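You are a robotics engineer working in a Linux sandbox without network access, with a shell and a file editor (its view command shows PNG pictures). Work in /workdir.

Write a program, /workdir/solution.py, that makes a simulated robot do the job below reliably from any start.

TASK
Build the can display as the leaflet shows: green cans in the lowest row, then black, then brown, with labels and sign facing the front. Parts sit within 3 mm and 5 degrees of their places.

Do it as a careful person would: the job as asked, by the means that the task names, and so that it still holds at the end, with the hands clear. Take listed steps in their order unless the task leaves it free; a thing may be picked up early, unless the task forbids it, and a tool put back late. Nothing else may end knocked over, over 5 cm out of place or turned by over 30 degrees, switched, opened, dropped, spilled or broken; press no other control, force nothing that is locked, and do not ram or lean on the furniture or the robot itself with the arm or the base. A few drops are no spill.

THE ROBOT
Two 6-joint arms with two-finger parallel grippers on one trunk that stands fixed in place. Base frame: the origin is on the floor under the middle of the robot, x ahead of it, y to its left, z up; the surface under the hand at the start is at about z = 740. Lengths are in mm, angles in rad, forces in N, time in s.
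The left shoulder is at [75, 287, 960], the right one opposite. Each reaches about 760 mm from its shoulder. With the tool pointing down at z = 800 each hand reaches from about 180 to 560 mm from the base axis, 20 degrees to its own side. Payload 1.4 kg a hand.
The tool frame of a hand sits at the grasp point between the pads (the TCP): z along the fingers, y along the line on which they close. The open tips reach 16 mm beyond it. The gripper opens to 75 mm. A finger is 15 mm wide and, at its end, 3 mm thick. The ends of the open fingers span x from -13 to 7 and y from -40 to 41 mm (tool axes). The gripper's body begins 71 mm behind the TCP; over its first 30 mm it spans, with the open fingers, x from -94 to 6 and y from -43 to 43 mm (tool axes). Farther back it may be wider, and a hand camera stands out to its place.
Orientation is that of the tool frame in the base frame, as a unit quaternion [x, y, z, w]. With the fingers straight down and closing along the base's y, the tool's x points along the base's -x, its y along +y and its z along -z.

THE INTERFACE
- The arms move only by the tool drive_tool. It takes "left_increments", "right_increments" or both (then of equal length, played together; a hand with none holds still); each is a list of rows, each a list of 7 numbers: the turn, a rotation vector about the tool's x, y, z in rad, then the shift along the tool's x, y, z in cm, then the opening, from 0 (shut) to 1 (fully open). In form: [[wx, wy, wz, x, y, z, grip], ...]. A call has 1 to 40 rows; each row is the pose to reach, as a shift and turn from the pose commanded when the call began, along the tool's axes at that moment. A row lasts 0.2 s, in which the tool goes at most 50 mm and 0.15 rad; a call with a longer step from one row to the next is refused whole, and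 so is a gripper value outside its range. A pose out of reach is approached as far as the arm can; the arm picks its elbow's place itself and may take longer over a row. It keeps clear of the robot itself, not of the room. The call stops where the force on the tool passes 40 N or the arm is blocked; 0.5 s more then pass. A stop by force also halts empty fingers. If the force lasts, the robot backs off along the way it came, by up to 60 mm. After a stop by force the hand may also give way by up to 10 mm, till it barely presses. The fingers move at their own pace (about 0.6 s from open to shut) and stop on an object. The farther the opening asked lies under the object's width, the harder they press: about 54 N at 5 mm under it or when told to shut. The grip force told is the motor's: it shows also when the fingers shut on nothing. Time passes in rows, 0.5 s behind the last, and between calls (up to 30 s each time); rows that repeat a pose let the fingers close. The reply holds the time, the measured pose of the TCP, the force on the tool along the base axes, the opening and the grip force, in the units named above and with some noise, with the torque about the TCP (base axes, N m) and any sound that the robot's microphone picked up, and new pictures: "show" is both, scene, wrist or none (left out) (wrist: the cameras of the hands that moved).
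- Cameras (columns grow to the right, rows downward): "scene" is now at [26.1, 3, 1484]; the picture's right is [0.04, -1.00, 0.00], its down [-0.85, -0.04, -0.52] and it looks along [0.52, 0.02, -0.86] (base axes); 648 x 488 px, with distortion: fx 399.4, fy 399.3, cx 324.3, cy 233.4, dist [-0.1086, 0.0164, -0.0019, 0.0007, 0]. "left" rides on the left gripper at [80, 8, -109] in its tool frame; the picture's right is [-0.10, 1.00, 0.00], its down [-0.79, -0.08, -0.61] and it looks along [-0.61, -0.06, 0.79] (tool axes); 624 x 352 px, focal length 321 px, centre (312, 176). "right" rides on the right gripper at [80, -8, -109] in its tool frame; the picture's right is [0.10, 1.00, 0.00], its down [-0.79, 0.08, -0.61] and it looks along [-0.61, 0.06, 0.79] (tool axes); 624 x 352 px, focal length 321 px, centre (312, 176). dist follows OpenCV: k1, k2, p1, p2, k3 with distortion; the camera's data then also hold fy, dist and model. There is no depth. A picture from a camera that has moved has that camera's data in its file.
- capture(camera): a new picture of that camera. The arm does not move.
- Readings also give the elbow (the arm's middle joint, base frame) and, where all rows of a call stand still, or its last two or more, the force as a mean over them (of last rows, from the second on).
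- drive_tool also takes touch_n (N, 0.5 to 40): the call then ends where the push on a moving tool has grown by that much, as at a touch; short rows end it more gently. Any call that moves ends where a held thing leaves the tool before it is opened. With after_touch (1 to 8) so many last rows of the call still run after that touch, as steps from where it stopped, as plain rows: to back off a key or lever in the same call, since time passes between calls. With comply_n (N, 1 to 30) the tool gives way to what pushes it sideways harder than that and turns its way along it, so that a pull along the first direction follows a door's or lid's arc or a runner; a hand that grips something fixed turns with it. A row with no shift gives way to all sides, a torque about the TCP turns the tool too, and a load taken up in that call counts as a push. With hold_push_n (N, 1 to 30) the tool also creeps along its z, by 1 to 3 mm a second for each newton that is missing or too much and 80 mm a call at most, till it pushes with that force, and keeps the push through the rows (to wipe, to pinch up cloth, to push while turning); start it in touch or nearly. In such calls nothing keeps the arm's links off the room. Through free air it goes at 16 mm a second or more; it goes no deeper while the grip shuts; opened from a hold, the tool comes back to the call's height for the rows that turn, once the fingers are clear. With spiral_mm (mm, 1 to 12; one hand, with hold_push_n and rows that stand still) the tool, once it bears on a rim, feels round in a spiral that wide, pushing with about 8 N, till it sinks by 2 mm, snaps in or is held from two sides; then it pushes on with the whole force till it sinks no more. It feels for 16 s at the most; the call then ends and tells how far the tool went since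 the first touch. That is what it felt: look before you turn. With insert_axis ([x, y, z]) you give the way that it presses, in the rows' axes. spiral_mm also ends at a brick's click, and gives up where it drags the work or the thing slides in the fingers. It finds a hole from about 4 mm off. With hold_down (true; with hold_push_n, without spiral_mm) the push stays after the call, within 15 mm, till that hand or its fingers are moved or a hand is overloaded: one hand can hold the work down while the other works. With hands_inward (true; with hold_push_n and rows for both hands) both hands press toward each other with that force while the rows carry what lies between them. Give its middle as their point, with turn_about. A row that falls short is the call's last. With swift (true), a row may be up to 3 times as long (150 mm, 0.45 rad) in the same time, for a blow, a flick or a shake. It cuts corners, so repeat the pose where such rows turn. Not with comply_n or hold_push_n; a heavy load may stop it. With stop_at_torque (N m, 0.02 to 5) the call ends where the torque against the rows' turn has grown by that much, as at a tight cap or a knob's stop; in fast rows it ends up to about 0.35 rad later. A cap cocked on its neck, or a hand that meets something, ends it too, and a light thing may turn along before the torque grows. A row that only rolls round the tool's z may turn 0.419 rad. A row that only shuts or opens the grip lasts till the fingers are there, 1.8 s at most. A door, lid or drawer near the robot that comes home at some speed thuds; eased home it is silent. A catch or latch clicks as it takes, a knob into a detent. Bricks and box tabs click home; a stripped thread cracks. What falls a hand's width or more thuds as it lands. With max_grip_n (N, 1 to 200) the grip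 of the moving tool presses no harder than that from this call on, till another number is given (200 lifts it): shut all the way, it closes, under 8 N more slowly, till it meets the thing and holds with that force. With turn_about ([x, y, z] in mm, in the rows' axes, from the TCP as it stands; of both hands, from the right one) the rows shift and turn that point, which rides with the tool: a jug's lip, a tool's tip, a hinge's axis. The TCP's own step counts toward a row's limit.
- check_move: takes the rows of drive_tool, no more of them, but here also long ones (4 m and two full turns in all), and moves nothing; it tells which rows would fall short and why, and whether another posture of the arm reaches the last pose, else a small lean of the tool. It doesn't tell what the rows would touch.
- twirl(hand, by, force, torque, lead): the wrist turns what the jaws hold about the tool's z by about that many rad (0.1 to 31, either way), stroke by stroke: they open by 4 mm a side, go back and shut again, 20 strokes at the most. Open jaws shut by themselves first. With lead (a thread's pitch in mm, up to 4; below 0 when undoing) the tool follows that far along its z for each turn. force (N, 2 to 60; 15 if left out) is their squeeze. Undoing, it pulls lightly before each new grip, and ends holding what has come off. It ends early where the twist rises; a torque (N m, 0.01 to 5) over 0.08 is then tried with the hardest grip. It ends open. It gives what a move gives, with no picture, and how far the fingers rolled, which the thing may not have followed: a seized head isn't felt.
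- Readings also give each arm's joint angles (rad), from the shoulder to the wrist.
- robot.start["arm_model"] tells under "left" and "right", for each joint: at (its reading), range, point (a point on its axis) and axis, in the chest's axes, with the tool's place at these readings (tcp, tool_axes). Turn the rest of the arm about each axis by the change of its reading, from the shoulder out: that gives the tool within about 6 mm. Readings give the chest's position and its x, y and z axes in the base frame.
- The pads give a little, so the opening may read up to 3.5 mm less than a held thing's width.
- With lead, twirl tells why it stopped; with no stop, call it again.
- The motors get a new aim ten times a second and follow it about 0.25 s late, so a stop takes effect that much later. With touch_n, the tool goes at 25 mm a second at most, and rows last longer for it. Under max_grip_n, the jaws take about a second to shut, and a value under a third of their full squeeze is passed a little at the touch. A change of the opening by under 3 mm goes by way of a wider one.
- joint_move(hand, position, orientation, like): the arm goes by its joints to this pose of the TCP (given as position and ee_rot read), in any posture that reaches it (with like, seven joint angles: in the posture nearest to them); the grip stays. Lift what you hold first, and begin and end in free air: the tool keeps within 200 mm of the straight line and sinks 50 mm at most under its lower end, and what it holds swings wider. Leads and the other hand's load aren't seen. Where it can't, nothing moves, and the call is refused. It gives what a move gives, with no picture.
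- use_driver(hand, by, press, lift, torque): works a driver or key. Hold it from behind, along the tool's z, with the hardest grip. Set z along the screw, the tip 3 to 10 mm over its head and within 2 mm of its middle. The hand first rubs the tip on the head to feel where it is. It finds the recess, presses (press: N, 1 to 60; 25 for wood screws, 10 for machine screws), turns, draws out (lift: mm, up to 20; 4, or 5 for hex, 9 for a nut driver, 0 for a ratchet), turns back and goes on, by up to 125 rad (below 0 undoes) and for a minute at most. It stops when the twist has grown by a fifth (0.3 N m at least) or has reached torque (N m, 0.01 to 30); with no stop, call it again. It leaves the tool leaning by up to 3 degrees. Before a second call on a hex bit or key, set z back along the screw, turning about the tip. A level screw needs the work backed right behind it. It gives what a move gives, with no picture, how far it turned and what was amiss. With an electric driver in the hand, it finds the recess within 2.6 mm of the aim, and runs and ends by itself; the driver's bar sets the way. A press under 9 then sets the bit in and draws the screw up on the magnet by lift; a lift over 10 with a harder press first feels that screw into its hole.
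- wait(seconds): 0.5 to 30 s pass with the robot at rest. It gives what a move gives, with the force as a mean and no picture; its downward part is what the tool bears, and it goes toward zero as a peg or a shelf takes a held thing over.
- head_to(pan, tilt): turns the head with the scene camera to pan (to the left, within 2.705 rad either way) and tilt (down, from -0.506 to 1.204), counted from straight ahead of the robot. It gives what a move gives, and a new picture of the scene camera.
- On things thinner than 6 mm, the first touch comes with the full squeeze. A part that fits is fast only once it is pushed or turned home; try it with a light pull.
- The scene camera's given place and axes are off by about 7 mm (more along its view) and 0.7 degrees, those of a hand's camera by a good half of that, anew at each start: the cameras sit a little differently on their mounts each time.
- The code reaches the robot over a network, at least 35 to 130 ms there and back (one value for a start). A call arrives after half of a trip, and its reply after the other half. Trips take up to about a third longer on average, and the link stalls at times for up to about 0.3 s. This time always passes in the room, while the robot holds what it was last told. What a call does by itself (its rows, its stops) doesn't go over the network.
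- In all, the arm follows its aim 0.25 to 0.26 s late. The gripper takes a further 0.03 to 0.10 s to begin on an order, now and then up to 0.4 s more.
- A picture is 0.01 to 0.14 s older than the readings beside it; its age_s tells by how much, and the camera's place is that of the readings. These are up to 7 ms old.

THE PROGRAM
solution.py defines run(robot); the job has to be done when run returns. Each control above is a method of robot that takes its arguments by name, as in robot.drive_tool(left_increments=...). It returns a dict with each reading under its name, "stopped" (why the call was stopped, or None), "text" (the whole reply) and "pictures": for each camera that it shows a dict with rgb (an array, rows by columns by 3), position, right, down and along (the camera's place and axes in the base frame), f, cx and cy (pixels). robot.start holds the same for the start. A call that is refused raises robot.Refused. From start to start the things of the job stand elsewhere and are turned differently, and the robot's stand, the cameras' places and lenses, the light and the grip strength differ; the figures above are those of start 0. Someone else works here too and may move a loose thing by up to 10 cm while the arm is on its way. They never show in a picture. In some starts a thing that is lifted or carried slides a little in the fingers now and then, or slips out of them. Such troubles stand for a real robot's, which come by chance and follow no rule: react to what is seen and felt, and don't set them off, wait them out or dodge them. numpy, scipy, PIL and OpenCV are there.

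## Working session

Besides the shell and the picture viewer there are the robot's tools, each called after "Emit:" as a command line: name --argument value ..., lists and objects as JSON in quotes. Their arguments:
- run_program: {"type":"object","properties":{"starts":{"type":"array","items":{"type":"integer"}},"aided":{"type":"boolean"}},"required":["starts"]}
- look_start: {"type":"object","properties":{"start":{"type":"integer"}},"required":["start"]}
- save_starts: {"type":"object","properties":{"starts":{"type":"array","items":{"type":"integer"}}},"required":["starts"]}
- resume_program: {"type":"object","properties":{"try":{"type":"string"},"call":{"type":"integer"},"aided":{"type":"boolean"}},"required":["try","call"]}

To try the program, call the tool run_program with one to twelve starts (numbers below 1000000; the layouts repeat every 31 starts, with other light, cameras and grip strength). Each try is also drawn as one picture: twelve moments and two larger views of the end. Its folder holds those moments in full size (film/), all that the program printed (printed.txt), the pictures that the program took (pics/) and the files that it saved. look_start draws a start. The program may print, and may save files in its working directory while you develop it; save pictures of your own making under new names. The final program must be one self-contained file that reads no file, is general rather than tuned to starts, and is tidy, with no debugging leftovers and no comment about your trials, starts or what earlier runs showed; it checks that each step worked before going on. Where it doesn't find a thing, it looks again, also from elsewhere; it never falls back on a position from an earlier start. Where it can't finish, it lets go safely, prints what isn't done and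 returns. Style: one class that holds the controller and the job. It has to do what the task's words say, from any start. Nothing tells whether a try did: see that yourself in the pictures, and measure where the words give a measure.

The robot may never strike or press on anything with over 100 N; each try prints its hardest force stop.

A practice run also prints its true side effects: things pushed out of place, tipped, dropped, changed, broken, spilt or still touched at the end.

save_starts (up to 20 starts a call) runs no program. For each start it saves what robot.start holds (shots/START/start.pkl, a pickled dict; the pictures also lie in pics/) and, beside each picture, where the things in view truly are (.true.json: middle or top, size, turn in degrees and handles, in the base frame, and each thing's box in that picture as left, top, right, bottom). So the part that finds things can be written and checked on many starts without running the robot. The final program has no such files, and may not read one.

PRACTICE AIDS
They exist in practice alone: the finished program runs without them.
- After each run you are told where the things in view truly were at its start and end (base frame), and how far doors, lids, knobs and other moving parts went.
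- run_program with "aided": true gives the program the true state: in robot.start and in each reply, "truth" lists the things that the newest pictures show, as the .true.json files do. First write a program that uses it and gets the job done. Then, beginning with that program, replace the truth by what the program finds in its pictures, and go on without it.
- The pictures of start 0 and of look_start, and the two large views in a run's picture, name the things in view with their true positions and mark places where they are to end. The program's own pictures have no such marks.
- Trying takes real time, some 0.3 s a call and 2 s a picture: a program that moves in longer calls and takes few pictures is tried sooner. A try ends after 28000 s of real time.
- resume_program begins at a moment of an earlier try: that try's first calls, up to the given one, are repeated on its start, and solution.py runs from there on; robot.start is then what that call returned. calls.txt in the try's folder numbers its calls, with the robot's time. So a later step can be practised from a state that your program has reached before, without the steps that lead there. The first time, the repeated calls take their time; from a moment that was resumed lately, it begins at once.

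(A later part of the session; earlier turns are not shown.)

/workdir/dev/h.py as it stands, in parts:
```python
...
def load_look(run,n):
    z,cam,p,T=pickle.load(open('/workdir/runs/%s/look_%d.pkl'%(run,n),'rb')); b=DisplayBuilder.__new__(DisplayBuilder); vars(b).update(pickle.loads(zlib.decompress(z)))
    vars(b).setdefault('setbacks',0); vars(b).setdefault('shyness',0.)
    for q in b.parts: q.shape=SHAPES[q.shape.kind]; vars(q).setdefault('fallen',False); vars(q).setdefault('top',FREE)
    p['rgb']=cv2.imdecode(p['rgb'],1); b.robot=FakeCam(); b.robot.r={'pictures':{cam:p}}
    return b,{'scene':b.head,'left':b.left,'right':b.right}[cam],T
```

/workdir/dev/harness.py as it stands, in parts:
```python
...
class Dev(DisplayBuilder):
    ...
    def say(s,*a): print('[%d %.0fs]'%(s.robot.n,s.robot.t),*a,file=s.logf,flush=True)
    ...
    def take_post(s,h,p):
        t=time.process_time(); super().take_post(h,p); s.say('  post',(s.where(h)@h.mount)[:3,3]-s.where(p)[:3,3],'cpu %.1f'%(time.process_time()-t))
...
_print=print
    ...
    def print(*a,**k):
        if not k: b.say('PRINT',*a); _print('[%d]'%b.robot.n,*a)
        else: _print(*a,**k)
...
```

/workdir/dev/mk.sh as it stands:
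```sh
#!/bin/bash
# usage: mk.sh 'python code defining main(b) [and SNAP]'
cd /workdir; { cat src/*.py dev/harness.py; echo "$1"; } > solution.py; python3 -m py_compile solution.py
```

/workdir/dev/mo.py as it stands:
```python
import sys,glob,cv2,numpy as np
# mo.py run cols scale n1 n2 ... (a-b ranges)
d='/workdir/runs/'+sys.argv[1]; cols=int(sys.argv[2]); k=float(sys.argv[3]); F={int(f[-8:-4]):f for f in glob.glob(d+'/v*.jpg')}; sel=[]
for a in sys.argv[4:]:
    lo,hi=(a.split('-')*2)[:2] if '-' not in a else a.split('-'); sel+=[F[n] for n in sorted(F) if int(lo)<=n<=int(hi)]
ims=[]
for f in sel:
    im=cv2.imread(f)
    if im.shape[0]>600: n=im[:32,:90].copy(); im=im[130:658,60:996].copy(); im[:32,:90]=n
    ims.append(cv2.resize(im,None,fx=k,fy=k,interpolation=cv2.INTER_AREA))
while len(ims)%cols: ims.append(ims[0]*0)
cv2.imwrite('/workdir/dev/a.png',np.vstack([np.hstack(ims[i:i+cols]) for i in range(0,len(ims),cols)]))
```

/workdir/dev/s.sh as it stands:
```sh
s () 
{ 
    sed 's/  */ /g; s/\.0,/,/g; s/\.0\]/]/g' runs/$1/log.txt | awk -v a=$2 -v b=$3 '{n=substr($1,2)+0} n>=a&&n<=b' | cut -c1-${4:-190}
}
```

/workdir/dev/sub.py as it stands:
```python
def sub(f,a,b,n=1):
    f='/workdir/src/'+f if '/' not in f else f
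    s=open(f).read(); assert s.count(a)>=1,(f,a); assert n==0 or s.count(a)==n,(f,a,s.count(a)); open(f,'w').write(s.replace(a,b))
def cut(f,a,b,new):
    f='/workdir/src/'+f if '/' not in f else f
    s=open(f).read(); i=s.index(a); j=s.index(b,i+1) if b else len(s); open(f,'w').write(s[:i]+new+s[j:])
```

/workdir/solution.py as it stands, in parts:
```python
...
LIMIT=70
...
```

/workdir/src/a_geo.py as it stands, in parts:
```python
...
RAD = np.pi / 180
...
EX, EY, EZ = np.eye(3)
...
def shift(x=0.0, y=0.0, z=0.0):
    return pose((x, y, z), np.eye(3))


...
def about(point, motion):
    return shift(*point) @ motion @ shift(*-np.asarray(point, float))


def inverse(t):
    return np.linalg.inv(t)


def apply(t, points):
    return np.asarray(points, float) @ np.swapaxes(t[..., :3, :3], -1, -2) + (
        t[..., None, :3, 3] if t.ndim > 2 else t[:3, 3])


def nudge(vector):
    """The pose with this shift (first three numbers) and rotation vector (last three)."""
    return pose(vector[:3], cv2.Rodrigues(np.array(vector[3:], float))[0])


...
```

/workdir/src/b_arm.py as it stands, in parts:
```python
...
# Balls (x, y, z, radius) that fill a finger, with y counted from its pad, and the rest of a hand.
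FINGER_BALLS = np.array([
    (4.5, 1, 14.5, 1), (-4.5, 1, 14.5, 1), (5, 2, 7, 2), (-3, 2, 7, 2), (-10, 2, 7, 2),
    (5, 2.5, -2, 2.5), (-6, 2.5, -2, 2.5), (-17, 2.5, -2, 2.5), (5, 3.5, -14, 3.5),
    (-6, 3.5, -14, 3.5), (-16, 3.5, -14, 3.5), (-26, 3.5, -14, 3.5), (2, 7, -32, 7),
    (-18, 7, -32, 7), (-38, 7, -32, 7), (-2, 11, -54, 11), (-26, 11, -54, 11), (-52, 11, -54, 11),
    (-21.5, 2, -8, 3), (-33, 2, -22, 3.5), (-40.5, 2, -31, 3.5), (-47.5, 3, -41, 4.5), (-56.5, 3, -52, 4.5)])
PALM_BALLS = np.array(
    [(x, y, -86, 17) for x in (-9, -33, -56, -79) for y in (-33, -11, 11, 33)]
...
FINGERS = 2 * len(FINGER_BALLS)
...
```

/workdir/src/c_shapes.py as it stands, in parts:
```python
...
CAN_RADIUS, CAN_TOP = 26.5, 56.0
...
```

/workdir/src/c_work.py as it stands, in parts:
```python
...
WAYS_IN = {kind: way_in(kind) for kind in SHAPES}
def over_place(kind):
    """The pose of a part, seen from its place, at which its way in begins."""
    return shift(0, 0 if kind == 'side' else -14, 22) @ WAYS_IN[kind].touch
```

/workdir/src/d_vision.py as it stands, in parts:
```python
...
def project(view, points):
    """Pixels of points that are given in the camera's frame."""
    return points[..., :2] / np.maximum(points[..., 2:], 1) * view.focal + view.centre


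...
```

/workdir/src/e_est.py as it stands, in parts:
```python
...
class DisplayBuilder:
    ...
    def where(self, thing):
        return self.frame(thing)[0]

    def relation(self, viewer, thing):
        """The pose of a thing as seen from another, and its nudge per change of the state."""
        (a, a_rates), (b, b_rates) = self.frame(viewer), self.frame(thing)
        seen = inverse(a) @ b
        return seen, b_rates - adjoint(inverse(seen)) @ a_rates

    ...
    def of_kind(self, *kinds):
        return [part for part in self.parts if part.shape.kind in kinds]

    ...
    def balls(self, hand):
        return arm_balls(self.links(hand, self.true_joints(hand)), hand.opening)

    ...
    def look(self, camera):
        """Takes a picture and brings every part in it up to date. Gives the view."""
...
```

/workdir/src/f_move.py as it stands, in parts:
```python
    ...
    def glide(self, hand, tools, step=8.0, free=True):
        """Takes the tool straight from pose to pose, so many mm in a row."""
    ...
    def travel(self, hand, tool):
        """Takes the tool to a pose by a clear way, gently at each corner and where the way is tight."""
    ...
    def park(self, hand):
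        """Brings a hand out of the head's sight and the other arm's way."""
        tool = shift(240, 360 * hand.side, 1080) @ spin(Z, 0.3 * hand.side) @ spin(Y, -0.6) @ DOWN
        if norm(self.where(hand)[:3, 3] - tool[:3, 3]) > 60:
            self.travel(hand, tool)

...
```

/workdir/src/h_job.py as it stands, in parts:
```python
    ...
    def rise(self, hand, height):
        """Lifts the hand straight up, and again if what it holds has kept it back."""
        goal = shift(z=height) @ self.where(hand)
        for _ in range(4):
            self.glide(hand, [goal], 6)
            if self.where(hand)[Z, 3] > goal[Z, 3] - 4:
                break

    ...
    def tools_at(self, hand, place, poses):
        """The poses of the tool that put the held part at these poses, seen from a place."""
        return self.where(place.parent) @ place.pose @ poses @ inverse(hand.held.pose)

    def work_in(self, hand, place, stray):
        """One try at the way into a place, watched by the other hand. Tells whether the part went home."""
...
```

```bash
cd /workdir; cat > dev/x1.py <<'E'
SNAP=('039_start54',380); LIMIT=40
def way_can(ang,off=4,lean=8,z=2,dive=3,split=False,push=0.8,y=0):
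    d=np.array([np.cos(ang*RAD),np.sin(ang*RAD),0]); toe=CAN_RADIUS*d; ax=np.cross(EZ,d)
    def step(at,p,l=0): return shift(*at)@about(toe,nudge(np.r_[0,0,0,ax*l*RAD])),p
    def phase(under,*steps): return Record(under=under,poses=np.array([t for t,_ in steps]),pushes=np.array([p for _,p in steps],float))
    s=[step(-off*d+z*EZ+y*EY,push*d,lean),step(d-2*EZ,0.6*d-EZ),step(-2*EZ,-EZ)]
    ph=[phase(3.5,*s)] if not split else [phase(99,(s[0][0],0*d)),phase(99,(shift(z=-dive)@s[0][0],s[0][1])),phase(99,s[1]),phase(3.5,s[2])]
    w=(0.5,0.8) if abs(d[0])>.8 else (0.8,0.5) if abs(d[1])>.8 else (.7,.7)
    return Record(toe=toe,hover=9,dive=dive,weights=np.array((*w,1,15,15,25)),phases=ph,touch=ph[0].poses[0])
def trial(b,h,pl,name,way,n):
    WAYS_IN['can']=way; over=over_place('can'); res=[]
    for i in range(n):
        b.rise(h,max((b.tools_at(h,pl,over)-b.where(h))[Z,3],0)); b.glide(h,[b.tools_at(h,pl,over)])
        res.append(int(b.work_in(h,pl,shift())))
    b.say('RESULT',name,res); _print(name,res)
def main(b):
    h=b.right; pl=b.pl; b.park(b.left); b.travel(h,b.tools_at(h,pl,over_place('can'))); b.take_post(b.left,h.held)
    trial(b,h,pl,'split',way_can(0,split=True),2)
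    trial(b,h,pl,'dive0',way_can(0,dive=0),3)
    trial(b,h,pl,'y90',way_can(90,dive=1),4)
    trial(b,h,pl,'y45',way_can(45,dive=1),3)
    trial(b,h,pl,'lean12',way_can(0,off=5,lean=12,dive=1),3)
E
bash dev/mk.sh "$(cat dev/x1.py)"
```

```text
(no output)
```

Emit:
resume_program --try "039_start54" --call 380 --aided true

```text
start 54: the program ran to its end; ended at 1126 s after 253 calls; force stops 0; side effects: cd can mild1 is still touched; cd sign is still touched; picture: runs/040_start54/film.png
truly, at the start (base frame, mm): display base middle [452.0, -20.0, 752.0], turned -88.0 degrees; stepped side middle [491.0, -194.0, 835.0], turned -1.0 degrees; stepped side middle [491.0, -239.0, 835.0], turned -1.0 degrees; three-well shelf middle [363.0, 286.0, 746.0], turned 111.0 degrees; slim sweet corn tuna can middle [353.0, -353.0, 768.0], turned -149.0 degrees; slim sweet corn tuna can middle [438.0, -437.0, 768.0], turned -65.0 degrees; slim sweet corn tuna can middle [655.0, -354.0, 768.0], turned -78.0 degrees; three-well shelf middle [521.0, 279.0, 746.0], turned -89.0 degrees; slim hot pepper tuna can middle [323.0, -462.0, 768.0], turned -76.0 degrees; slim hot pepper tuna can middle [521.0, -355.0, 768.0], turned -45.0 degrees; slim hot pepper tuna can middle [602.0, -456.0, 768.0], turned -108.0 degrees; two-well shelf middle [632.0, 275.0, 746.0], turned 102.0 degrees; slim sweet pepper tuna can middle [438.0, -355.0, 768.0], turned -45.0 degrees; slim sweet pepper tuna can middle [521.0, -437.0, 768.0], turned -125.0 degrees; header sign middle [490.0, -284.0, 778.0], turned 179.0 degrees; tuna fillet tin middle [340.0, -580.0, 753.0], turned -87.0 degrees
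truly, at the end (base frame, mm): display base middle [376.0, 1.0, 752.0], turned -92.0 degrees; stepped side middle [381.0, 117.0, 839.0], turned -2.0 degrees; stepped side middle [374.0, -113.0, 840.0], turned -2.0 degrees; three-well shelf middle [302.0, 4.0, 787.0], turned 88.0 degrees; slim sweet corn tuna can middle [353.0, -353.0, 768.0], turned -149.0 degrees; slim sweet corn tuna can middle [438.0, -437.0, 768.0], turned -65.0 degrees; slim sweet corn tuna can middle [655.0, -354.0, 768.0], turned -78.0 degrees; three-well shelf middle [365.0, 2.0, 816.0], turned -92.0 degrees; slim hot pepper tuna can middle [323.0, -462.0, 768.0], turned -76.0 degrees; slim hot pepper tuna can middle [521.0, -355.0, 768.0], turned -45.0 degrees; slim hot pepper tuna can middle [602.0, -456.0, 768.0], turned -108.0 degrees; two-well shelf middle [426.0, 0.0, 846.0], turned -92.0 degrees; slim sweet pepper tuna can middle [427.0, 41.0, 874.0], turned -93.0 degrees; slim sweet pepper tuna can middle [427.0, -41.0, 888.0], turned -93.0 degrees; header sign middle [472.0, 0.0, 932.0], turned -91.0 degrees; panel rest middle [490.0, -240.0, 750.0], turned -91.0 degrees
split [0, 0]
dive0 [0, 0, 0]
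y90 [0, 0, 0, 0]
y45 [0, 0, 0]
obals().get('LIMIT',75): raise OSError('dev limit')
                                                    ^^^^^^^^^^^^^^^^^^^^^^^^^^
OSError: dev limit

wall 2401 cpu 68 {'drive_tool': 935, 'capture': 205} calls 633 t 1125.7 placed 7
```

```bash
cd /workdir; . dev/s.sh; s 040_start54 0 900 220 | grep -v look
```

```text
[382 730s] post [-232.1 235.3 235.7] cpu 0.2
[387 737s] lined 1 [-0.4 -0.1 0. ] [-0.1 0.2 0.2] [425, -40, 889] -93.0 9 z[857, 920]
[389 737s] lined 0 [-0.7 0.1 -0. ] [-0.3 0.2 0.2] [425, -40, 889] -93.0 9 z[857, 920]
[401 750s] work False (-5.3 4.1 9.6|1 9 -0) (2.8 6.3 7.3|2 6 -1) (7.8 3.6 5.5|1 -1 -0) (7.3 3.3 5.4|1 -1 -1) [426, -46, 879] -94.0 1 z[850, 908]
[408 762s] lined 3 [-0.8 0.5 -0.1] [ 0.1 0.6 -0.1] [426, -41, 888] -93.0 9 z[856, 920]
[414 770s] lined 4 [ 0. 0.7 -0.1] [-0.3 0.8 -0.3] [425, -40, 888] -93.0 9 z[856, 920]
[426 781s] work False (-5.6 4.2 9.4|1 9 -0) (3.9 5.2 6.5|2 6 -0) (5.0 2.3 6.0|2 -1 -1) (3.5 2.0 5.8|0 -1 -0) [425, -45, 879] -94.0 1 z[851, 908]
[426 781s] RESULT split [0, 0]
[431 791s] lined 1 [0.5 0.2 0. ] [-0.2 -0.1 0.1] [425, -40, 888] -93.0 8 z[857, 920]
[433 791s] lined 0 [-0.4 0.5 -0.1] [-0.6 0. 0.1] [425, -40, 888] -93.0 8 z[857, 920]
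[436 797s] work False (3.7 4.3 5.2|1 -1 -1) [427, -44, 879] -94.0 1 z[850, 908]
[445 813s] lined 5 [-0.5 0.6 -0.1] [-0.2 0.4 0.1] [426, -41, 888] -93.0 9 z[856, 920]
[449 818s] lined 2 [-0.8 0. -0.1] [-0.2 0.5 0.6] [425, -40, 888] -93.0 9 z[856, 920]
[452 823s] work False (3.8 2.5 5.1|1 -0 -0) [425, -41, 879] -93.0 1 z[851, 908]
[460 837s] lined 4 [-0. 0.6 -0.1] [-0.1 0.2 0.1] [426, -40, 889] -93.0 9 z[857, 920]
[464 842s] lined 2 [-1. 0.5 -0.1] [-0.3 0.1 0.2] [426, -40, 889] -93.0 9 z[857, 921]
[467 847s] work False (5.4 2.7 5.7|1 -0 -1) [426, -43, 879] -94.0 1 z[851, 908]
[467 847s] RESULT dive0 [0, 0, 0]
[479 870s] lined 8 [0. 0.4 0. ] [ 0.2 -0.4 -0.1] [427, -39, 893] -93.0 7 z[861, 924]
[489 884s] lined 8 [0.5 0.2 0.1] [ 0. -0. -0.5] [426, -38, 892] -94.0 7 z[861, 924]
[492 890s] work False (-1.2 -1.3 3.9|1 0 0) [422, -40, 877] -93.0 0 z[849, 905]
[500 904s] lined 3 [-0.1 0.5 0. ] [ 0.3 -1. -0.4] [425, -38, 891] -93.0 6 z[860, 921]
[502 904s] lined 0 [-0.2 -0.2 -0. ] [ 0.1 -0.8 -0.5] [425, -38, 891] -93.0 6 z[860, 921]
[505 912s] work False (-5.0 3.3 6.1|0 1 1) [426, -37, 879] -92.0 2 z[850, 908]
[517 933s] lined 8 [-0. 0.8 0. ] [0. 0.1 0.1] [426, -39, 892] -93.0 5 z[861, 922]
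[523 942s] lined 4 [ 0. -0.1 0. ] [ 1.3 -1.2 0.2] [426, -41, 890] -93.0 5 z[860, 921]
[526 947s] work False (-4.0 2.2 5.7|2 2 -0) [424, -38, 878] -93.0 2 z[849, 908]
[536 964s] lined 6 [-0.2 -0.2 -0. ] [-0.6 -0.3 0.4] [424, -40, 891] -93.0 7 z[860, 922]
[538 964s] lined 0 [ 0.2 -0.3 0. ] [ 0.3 -0.4 0.6] [424, -40, 891] -93.0 7 z[860, 922]
[541 972s] work False (-1.0 1.1 4.9|-1 1 -0) [424, -41, 878] -93.0 1 z[850, 907]
[541 972s] RESULT y90 [0, 0, 0, 0]
[551 989s] lined 6 [-0.3 0.6 -0. ] [ 0.2 0. -0.3] [426, -40, 890] -94.0 7 z[858, 922]
[554 992s] lined 1 [-0.1 0.1 -0. ] [ 0.2 0.4 -0.2] [426, -39, 890] -93.0 7 z[858, 923]
[557 998s] work False (-0.8 9.7 4.4|3 0 -1) [431, -37, 878] -94.0 3 z[849, 908]
[565 1012s] lined 4 [0.2 0.8 0. ] [ 0.1 -0.4 -0.2] [426, -40, 891] -94.0 7 z[859, 923]
[574 1025s] lined 7 [-0.2 -0.5 0. ] [ 0.7 -1.1 -0.2] [426, -41, 891] -93.0 6 z[860, 923]
[577 1030s] work False (0.3 -2.1 3.9|1 0 1) [422, -42, 877] -93.0 1 z[848, 905]
[589 1052s] lined 8 [ 0.4 -0.5 0.1] [-0.3 0. -0.1] [425, -40, 893] -93.0 8 z[860, 925]
[599 1066s] lined 8 [-0.7 -0.4 -0.1] [-0. 0. 0.3] [427, -40, 892] -93.0 7 z[859, 924]
[602 1072s] work False (-3.0 11.3 4.7|1 0 -0) [433, -38, 878] -93.0 3 z[849, 908]
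[602 1072s] RESULT y45 [0, 0, 0]
[615 1096s] lined 8 [-0.4 -1.3 -0.1] [-0.4 0.1 -0.1] [426, -41, 889] -93.0 13 z[855, 923]
[621 1104s] lined 4 [ 1. -0.3 0.2] [ 0.4 -0.7 -0.4] [428, -43, 889] -93.0 12 z[855, 923]
[624 1109s] miss can11 12.5 4.9 0.1 [-2.4 12.2 3.4] [3.2 0. 0.1] [433, -39, 878] -94.0 4 z[848, 908]
[624 1109s] work False (-2.4 12.3 3.4|3 0 0) [433, -39, 878] -94.0 4 z[848, 908]
[633 1126s] Traceback (most recent call last):
 File "solution.py", line 2529, in run
 try: main(b)
 ~~~~^^^
 File "solution.py", line 2566, in main
 trial(b,h,pl,'lean12',way_can(0,off=5,lean=12,dive=1),3)
 ~~~~~^^^^^^^^^^^^^^^^^^^^^^^^^^^^^^^^^^^^^^^^^^^^^^^^^^^
 File "solution.py", line 2558, in trial
 res.append(int(b.work_in(h,pl,shift())))
 ~~~~~~~~~^^^^^^^^^^^^^^
 File "solution.py", line 2465, in work_in
 try: r=super().work_in(h,pl,stray)
 ~~~~~~~~~~~~~~~^^^^^^^^^^^^
 File "solution.py", line 2125, in work_in
 touch, sink = self.line_up(hand, self.tools_at(hand, place, stray @ way.touch), toe, way.weights, way.hover)
 ~~~~~~~~~~~~^^^^^^^^^^^^^^^^^^^^^^^^^^^^^^^^^^^^^^^^^^^^^^^^^^^^^^^^^^^^^^^^^^^^^^^^^^^^^^^^^^
 File "solution.py", line 2460, in line_up
 n=s.robot.n; r=super().line_up(h,tool,toe,w,height); v=offset(tool@toe,s.links(h,r[0])[6]@toe)
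 ~~~~~~~~~~~~~~~^^^^^^^^^^^^^^^^^^^^^
 File "solution.py", line 1483, in line_up
 self.follow(hand, path)
 ~~~~~~~~~~~^^^^^^^^^^^^
 File "solution.py", line 1441, in follow
 self.drive(hand, [*aims, *[aims[-1]] * 3, rest])
 ~~~~~~~~~~^^^^^^^^^^^^^^^^^^^^^^^^^^^^^^^^^^^^^^
 File "solution.py", line 2505, in drive
 super().drive(h,aims,grips)
 ~~~~~~~~~~~~~^^^^^^^^^^^^^^
 File "solution.py", line 1406, in drive
 reply = self.robot.drive_tool(**{hand.name + '_increments': increments})
 File "solution.py", line 2411, in g
 if time.time()-T0>60*globals().get('LIMIT',75): raise OSError('dev limit')
 ^^^^^^^^^^^^^^^^^^^^^^^^^^
OSError: dev limit
```

```bash
cd /workdir; ls runs/040_start54 | tr '\n' ' ' | cut -c1-600; ls runs/040_start54/film; python dev/mo.py 040_start54 2 1.0 388 391 389 392
```

```text
calls.txt film film.png log.txt look_385.pkl look_386.pkl look_388.pkl look_389.pkl look_391.pkl look_392.pkl look_394.pkl look_395.pkl look_397.pkl look_398.pkl look_400.pkl look_401.pkl look_404.pkl look_405.pkl look_409.pkl look_410.pkl look_416.pkl look_417.pkl look_419.pkl look_420.pkl look_422.pkl look_423.pkl look_425.pkl look_426.pkl look_429.pkl look_430.pkl look_432.pkl look_433.pkl look_435.pkl look_436.pkl look_439.pkl look_440.pkl look_446.pkl look_447.pkl look_451.pkl look_452.pkl look_455.pkl look_456.pkl look_461.pkl look_462.pkl look_466.pkl look_467.pkl look_470.pkl look_471.
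00_0s.png
01_48s.png
02_87s.png
03_129s.png
04_186s.png
05_261s.png
06_374s.png
07_519s.png
08_726s.png
09_851s.png
10_998s.png
11_1126s.png
```

View /workdir/dev/a.png

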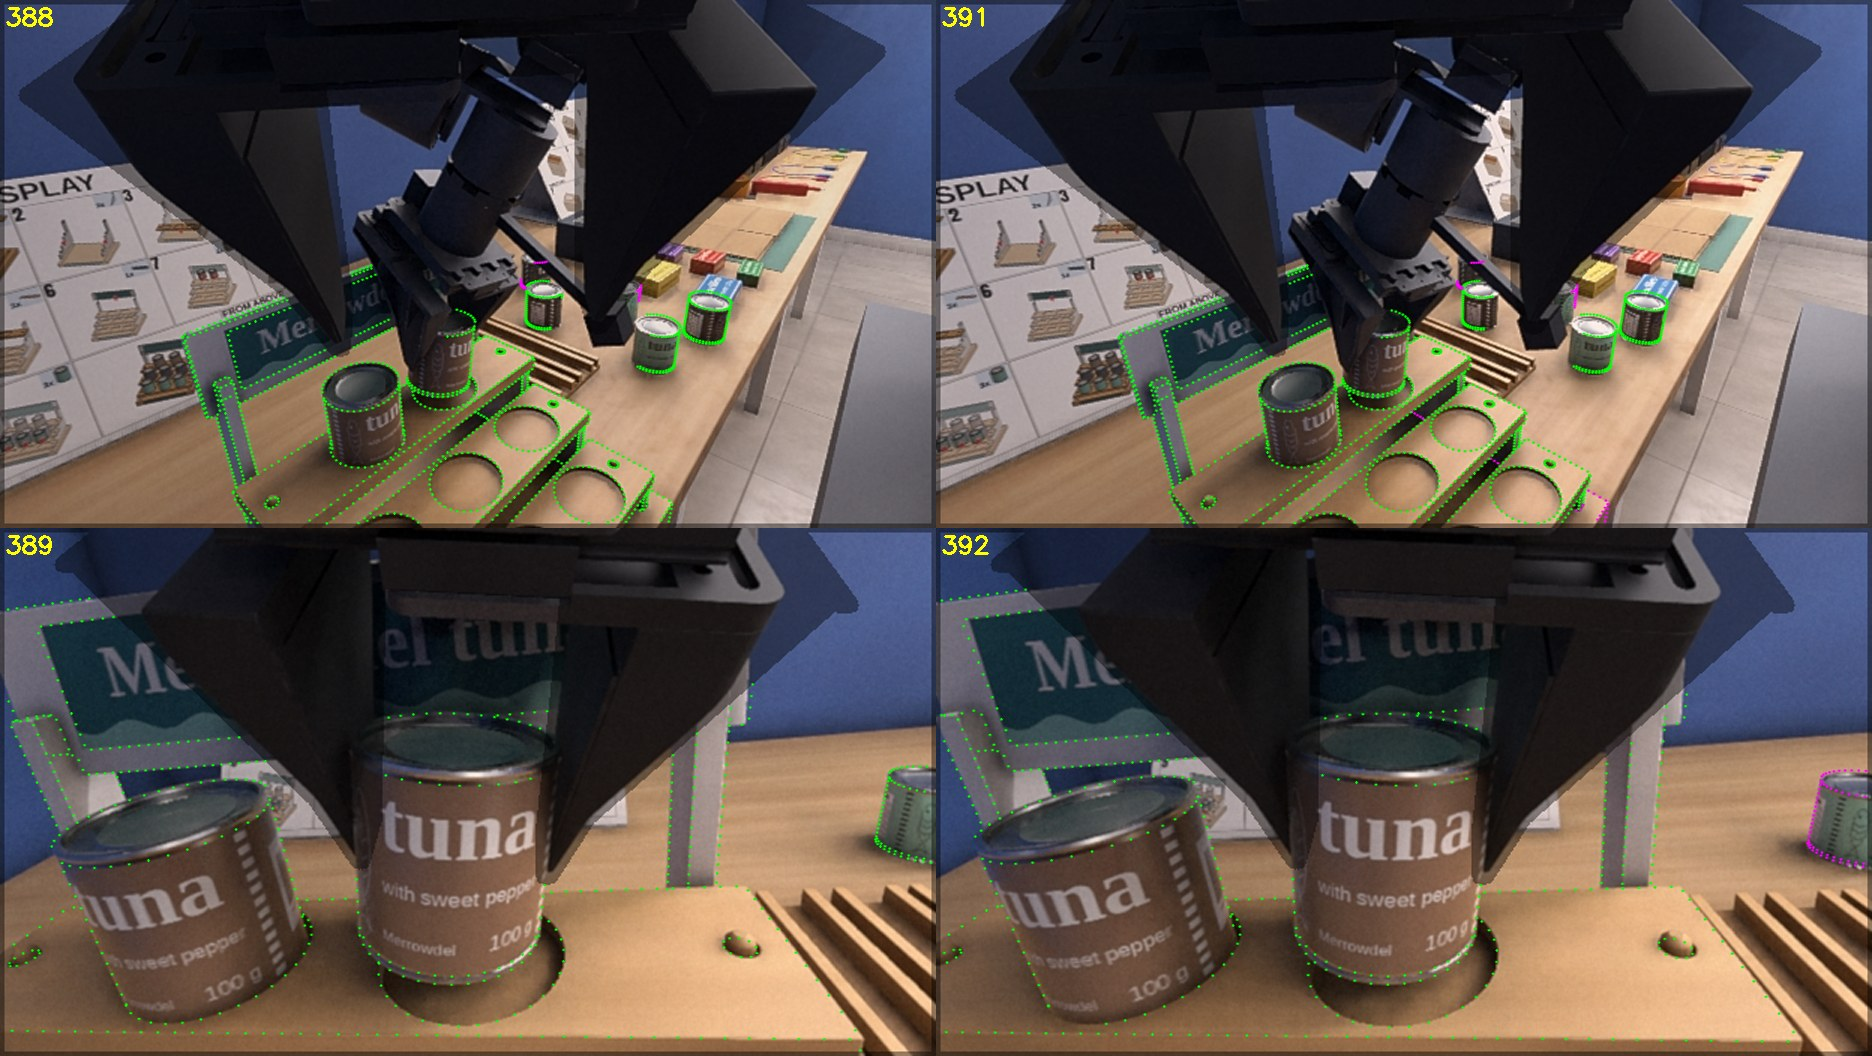

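```bash
cd /workdir; cat dev/h.py; cat > dev/x2.py <<'E'
exec(open('/workdir/dev/h.py').read())
ims=[]
for n in (391,476,509):
    try: b,cam,T=load_look('040_start54',n)
    except Exception as e: print(n,e); continue
    if cam.name!='left': print(n,cam.name); continue
    v=b.look(cam); C=b.where(v); im=np.clip(v.image*2.2,0,255).astype(np.uint8)[:,:,::-1]; k=5
    im=cv2.resize(im,None,fx=k,fy=k,interpolation=cv2.INTER_CUBIC); raw=im.copy()
    c,r=b.balls(b.right); p=apply(inverse(C),c); u=project(v,p)
    for uu,rr,z in list(zip(u,r,p[:,2]))[:FINGERS+16]: cv2.circle(im,tuple(np.round((uu+.5)*k).astype(int)),int(rr*v.focal[0]/z*k),(0,255,255),1,cv2.LINE_AA)
    m=(u[:FINGERS+16].mean(0)*k).astype(int); sl=np.s_[max(m[1]-450,0):m[1]+450,max(m[0]-450,0):m[0]+450]
    ims+=[raw[sl][::-1,::-1],im[sl][::-1,::-1]]
    sign=b.of_kind('sign')[0]; t=b.relation(b.right,sign)[0]; print(n,apply(t,[(x,-2.5,60) for x in (-20,0,20,40,60,80,100)]))
    break
cv2.imwrite('/workdir/dev/a.png',np.hstack(ims))
E
python dev/x2.py
```

```text
import glob,pickle,sys,time,cv2,numpy as np
exec(''.join(open(f).read() for f in sorted(glob.glob('/workdir/src/*.py'))))
np.set_printoptions(precision=2,suppress=True,linewidth=200)
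NAMES={'display base':'base','stepped side':'side','three-well shelf':'long row','two-well shelf':'short row','header sign':'sign'}
def truth_parts(T):
    return [(NAMES.get(t['name'],'can'),flat(*t['centre'][:2],t['yaw']*RAD,t['foot_top_z'][0]),t['name']) for t in T if t['name'] in NAMES or 'slim' in t['name']]
def compare(b,T):
    o=[]
    for p in b.parts:
        w=b.where(p); c=[t for k,t,n in truth_parts(T) if k==p.shape.kind]
        t=min(c,key=lambda t:norm(t[:3,3]-w[:3,3])); o.append('%s%d(%.0f,%.0f,%.0f)'%(p.shape.kind[:2],p.number,*(w-t)[:2,3],0 if p.shape.round else wrap(yaw_of(w)-yaw_of(t),np.pi)/RAD))
    return ' '.join(o)
def draw(b,v,s=1.5,parts=None):
    im=cv2.resize(np.clip(v.image*np.where(v.mask,1,.6)[...,None],0,255).astype(np.uint8)[:,:,::-1],None,fx=s,fy=s,interpolation=cv2.INTER_CUBIC); C=b.where(v); vars(v).pop('solids',None)
    for p in b.parts if parts is None else parts:
        if p.lost: continue
        t=b.where(p); e=b.visible_edges(v,C,p.shape,t,p); col=(0,255,0) if p.number in getattr(v,'seen',[]) else (0,0,255) if p.number in getattr(v,'missed',[]) else (255,0,255)
        for u in project(v,apply(inverse(C)@t,e[:,0])): cv2.circle(im,tuple(np.round(((u+.5)*s-.5)*16).astype(int)),11,col,-1,cv2.LINE_AA,4)
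    return im[::-1,::-1].copy() if v.parent is not None else im
def montage(ims,cols,out='/workdir/dev/a.png'):
    H=max(i.shape[0] for i in ims);W=max(i.shape[1] for i in ims); ims=[cv2.copyMakeBorder(i,0,H-i.shape[0],0,W-i.shape[1],0) for i in ims]
    while len(ims)%cols: ims.append(ims[0]*0)
    cv2.imwrite(out,np.vstack([np.hstack(ims[i:i+cols]) for i in range(0,len(ims),cols)]))
import zlib,os
class FakeCam:
    def capture(s,camera): return s.r
def load_look(run,n):
    z,cam,p,T=pickle.load(open('/workdir/runs/%s/look_%d.pkl'%(run,n),'rb')); b=DisplayBuilder.__new__(DisplayBuilder); vars(b).update(pickle.loads(zlib.decompress(z)))
    vars(b).setdefault('setbacks',0); vars(b).setdefault('shyness',0.)
    for q in b.parts: q.shape=SHAPES[q.shape.kind]; vars(q).setdefault('fallen',False); vars(q).setdefault('top',FREE)
    p['rgb']=cv2.imdecode(p['rgb'],1); b.robot=FakeCam(); b.robot.r={'pictures':{cam:p}}
    return b,{'scene':b.head,'left':b.left,'right':b.right}[cam],T
391 [[-62.93  68.97 -31.92]
 [-64.    49.2  -34.74]
 [-65.07  29.43 -37.57]
 [-66.15   9.66 -40.4 ]
 [-67.22 -10.11 -43.23]
 [-68.29 -29.88 -46.06]
 [-69.37 -49.65 -48.88]]
```

View /workdir/dev/a.png

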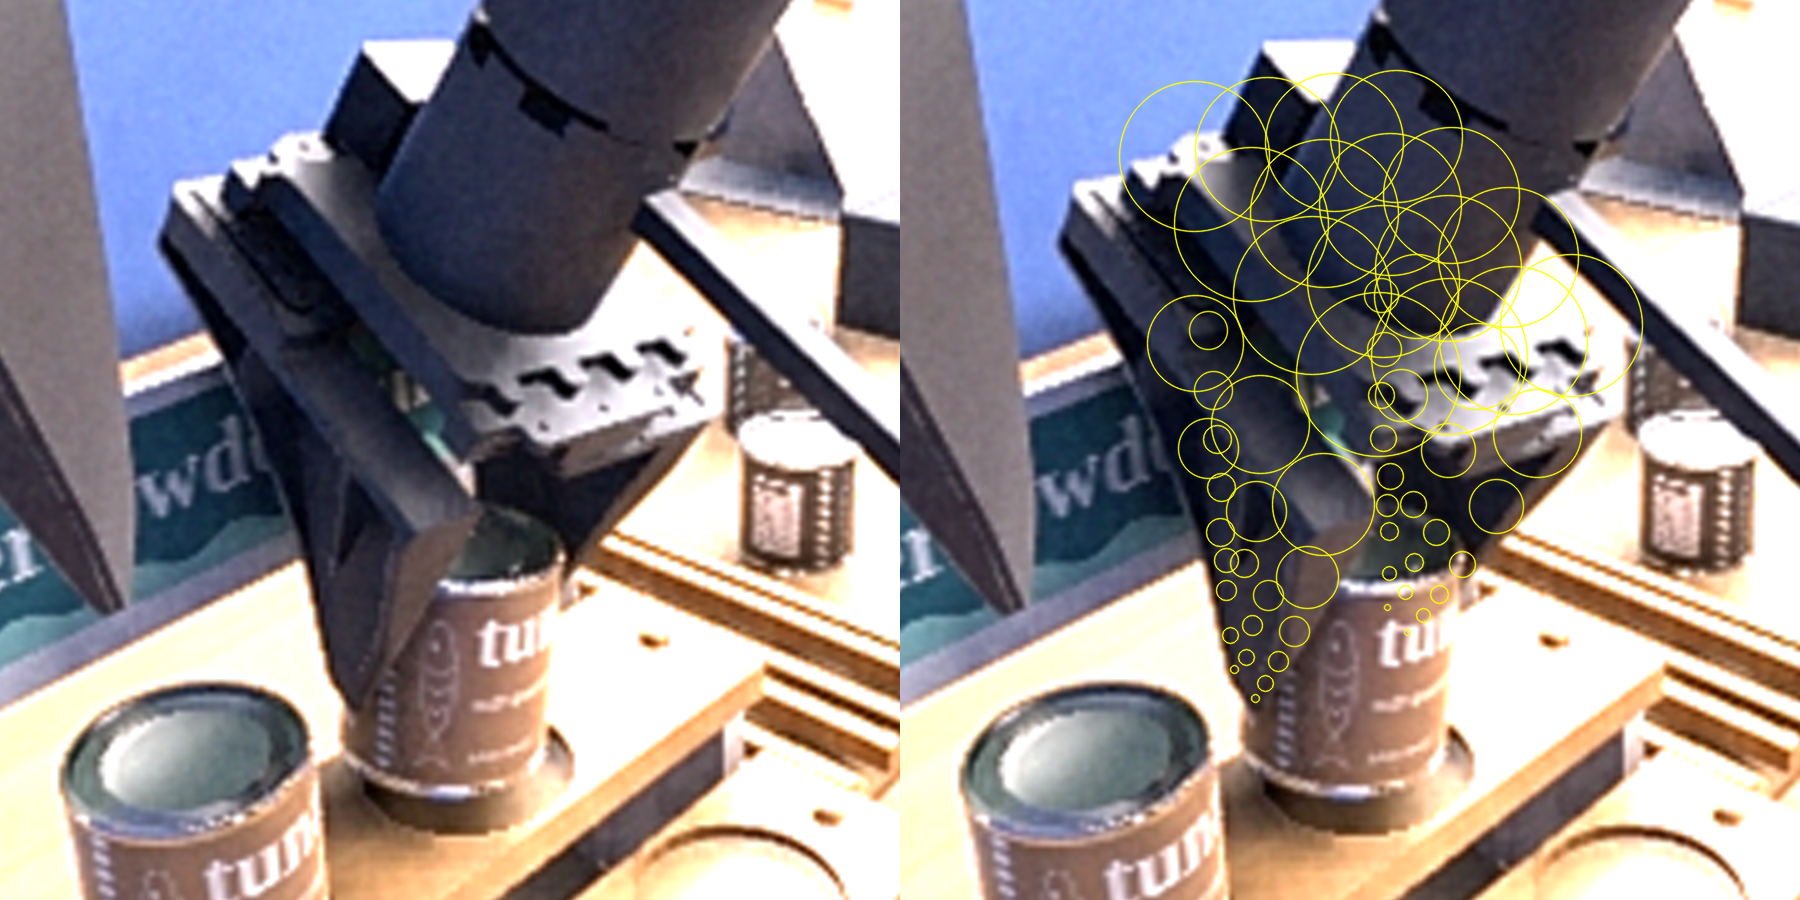

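```bash
cd /workdir; cat > dev/x2.py <<'E'
exec(open('/workdir/dev/h.py').read())
b,cam,T=load_look('040_start54',391)
v=b.look(cam); C=b.where(v); k=5
c,r=b.balls(b.right); u=project(v,apply(inverse(C),c)); m=(u[:FINGERS+16].mean(0)*k).astype(int)
t=b.relation(b.right,v)[0]; print('eye',t[:3,3],b.right.opening)
for px in [(345,705),(325,655),(305,560),(265,440),(235,385),(215,345),(190,295),(158,242),(176,183),(218,175),(400,525),(445,530),(480,500),(228,165)]:
    uu=(np.array([m[0]+449-px[0],m[1]+449-px[1]]))/k-.5
    d=t[:3,:3]@np.r_[(uu-v.centre)/v.focal,1]
    print(px,*[ (t[:3,3]+d*(np.sign(t[1,3])*y-t[1,3])/d[1]).round(0) for y in (26,38,50)])
E
python dev/x2.py; sed -n 120,150p src/c_shapes.py
```

```text
eye [ 125.73  265.31 -280.81] 51.9
(345, 705) [ 3. 26. 20.] [ 9. 38.  5.] [ 15.  50. -10.]
(325, 655) [-9. 26. 15.] [-3. 38.  1.] [  4.  50. -14.]
(305, 560) [-28.  26.   0.] [-20.  38. -14.] [-13.  50. -28.]
(265, 440) [-55.  26. -14.] [-46.  38. -28.] [-37.  50. -41.]
(235, 385) [-71.  26. -18.] [-62.  38. -31.] [-52.  50. -44.]
(215, 345) [-83.  26. -21.] [-72.  38. -34.] [-62.  50. -47.]
(190, 295) [-97.  26. -24.] [-86.  38. -37.] [-75.  50. -50.]
(158, 242) [-115.   26.  -27.] [-102.   38.  -40.] [-90.  50. -52.]
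(176, 183) [-117.   26.  -45.] [-104.   38.  -57.] [-92.  50. -69.]
(218, 175) [-105.   26.  -58.] [-93.  38. -69.] [-81.  50. -80.]
(400, 525) [-10.  26. -33.] [ -3.  38. -46.] [  3.  50. -58.]
(445, 530) [  0.  26. -44.] [  7.  38. -55.] [ 13.  50. -67.]
(480, 500) [  4.  26. -57.] [ 10.  38. -69.] [ 16.  50. -80.]
(228, 165) [-103.   26.  -63.] [-91.  38. -73.] [-80.  50. -84.]
            edges.append(edge(a, b, (EX, NONE), darker * (1, side, 1), 2.0))
    return np.vstack(edges)


def outline_from(shape, eye):
    """A shape's edges, with the outlines of its round pieces as they lie for this eye."""
    if shape.round:
        toward = unit(eye * (1, 1, 0))
        graze = np.arccos(min(1.0, CAN_RADIUS / max(norm(eye[:2]), 1)))
        out = -shape.edges[:, 3]
        facing = out @ toward > np.cos(graze)
        arcs = []
        for keep, radius, z in ((~facing & (eye[Z] > CAN_TOP), 26.5, 55.3), (~facing & (eye[Z] < 0), 26.3, 0.5),
                                (facing, 26.2, 53.0), (facing, 26.2, 3.0), (facing, 26.3, 0.5)):
            arc = shape.edges[keep].copy()
            arc[:, 0] = out[keep] * radius + z * EZ
            arc[:, 2:4] = unit(eye - arc[:, 0])[:, None] * [[1], [0]]
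            arcs.append(arc)
        if graze > 0.2:
            for way in apply(spin(Z, np.array([graze, -graze])), [toward])[:, 0]:
                arcs.append(edge(26.2 * way + 4 * EZ, 26.2 * way + 51 * EZ, (toward, NONE), step=3.5))
        return np.vstack(arcs)
    edges = [shape.edges]
    for x, z, height, radius in shape.pegs:
        toward = unit((eye - (x, 0, 0)) * (1, 1, 0))
        for way in (np.cross(EZ, toward), np.cross(toward, EZ)):
            foot = (x, 0, z) + radius * way
            edges.append(edge(foot + 2 * EZ, foot + (height - radius) * EZ, (toward, NONE), step=3.0))
    return np.vstack(edges)
```

```bash
cd /workdir; cp -r src src_bak6; cat dev/sub.py; cat dev/fk.sh; cat dev/fs.sh; python - <<'E'
exec(open('dev/sub.py').read())
cut('src/b_arm.py','FINGER_BALLS = np.array([','PALM_BALLS = np.array(','''FINGER_BALLS = np.array([
    (4.5, 1, 14.5, 1), (-4.5, 1, 14.5, 1), (5, 2, 7, 2), (-3, 2, 7, 2), (-10, 2, 7, 2),
    (5, 2.5, -2, 2.5), (-6, 2.5, -2, 2.5), (-17, 2.5, -2, 2.5), (-21.5, 2, -8, 3), (5, 3.5, -14, 3.5),
    (-6, 3.5, -14, 3.5), (-16, 3.5, -14, 3.5), (-27, 3.5, -14, 3.5), (-34, 4, -22, 4.5), (2, 7, -32, 7),
    (-18, 7, -32, 7), (-42, 6, -31, 6), (-51, 7, -38, 7), (-60, 8, -45, 8), (-70, 10, -52, 10),
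    (-2, 12, -57, 12), (-27, 12, -57, 12), (-54, 12, -57, 12), (-81, 12, -62, 12)])
''')
E
sed -n 14,30p src/b_arm.py
```

```text
def sub(f,a,b,n=1):
    f='/workdir/src/'+f if '/' not in f else f
    s=open(f).read(); assert s.count(a)>=1,(f,a); assert n==0 or s.count(a)==n,(f,a,s.count(a)); open(f,'w').write(s.replace(a,b))
def cut(f,a,b,new):
    f='/workdir/src/'+f if '/' not in f else f
    s=open(f).read(); i=s.index(a); j=s.index(b,i+1) if b else len(s); open(f,'w').write(s[:i]+new+s[j:])
#!/bin/bash
cd /workdir; export OMP_NUM_THREADS=1 OPENBLAS_NUM_THREADS=1
python3 dev/fake.py ${1:-14} $(seq 0 2 30) > /tmp/f0.txt 2>&1 & python3 dev/fake.py ${1:-14} $(seq 1 2 30) > /tmp/f1.txt 2>&1; wait
sort -n /tmp/f0.txt /tmp/f1.txt > /tmp/f.txt
sort -n | sed 's/ | / /g; s/\[shunt([0-9,-]*)>([0-9,-]*) /[/g; s/:[a-z][a-z][0-9]*\/[0-9-]*\$/ /g; s/[0-9]*s cpu.*looks://' | cut -c1-250
LEAST_BEND = 0.12
FULL_OPENING = 75.0
TIP = 15.5
DOWN = spin(Y, np.pi)

# Balls (x, y, z, radius) that fill a finger, with y counted from its pad, and the rest of a hand.
FINGER_BALLS = np.array([
    (4.5, 1, 14.5, 1), (-4.5, 1, 14.5, 1), (5, 2, 7, 2), (-3, 2, 7, 2), (-10, 2, 7, 2),
    (5, 2.5, -2, 2.5), (-6, 2.5, -2, 2.5), (-17, 2.5, -2, 2.5), (-21.5, 2, -8, 3), (5, 3.5, -14, 3.5),
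    (-6, 3.5, -14, 3.5), (-16, 3.5, -14, 3.5), (-27, 3.5, -14, 3.5), (-34, 4, -22, 4.5), (2, 7, -32, 7),
    (-18, 7, -32, 7), (-42, 6, -31, 6), (-51, 7, -38, 7), (-60, 8, -45, 8), (-70, 10, -52, 10),
    (-2, 12, -57, 12), (-27, 12, -57, 12), (-54, 12, -57, 12), (-81, 12, -62, 12)])
PALM_BALLS = np.array(
    [(x, y, -86, 17) for x in (-9, -33, -56, -79) for y in (-33, -11, 11, 33)]
    + [(-45, 0, z, 36) for z in (-125, -165)]
    + [(87, 0, -117, 25), (50, 0, -135, 12), (20, 0, -140, 12)])
FINGERS = 2 * len(FINGER_BALLS)
```

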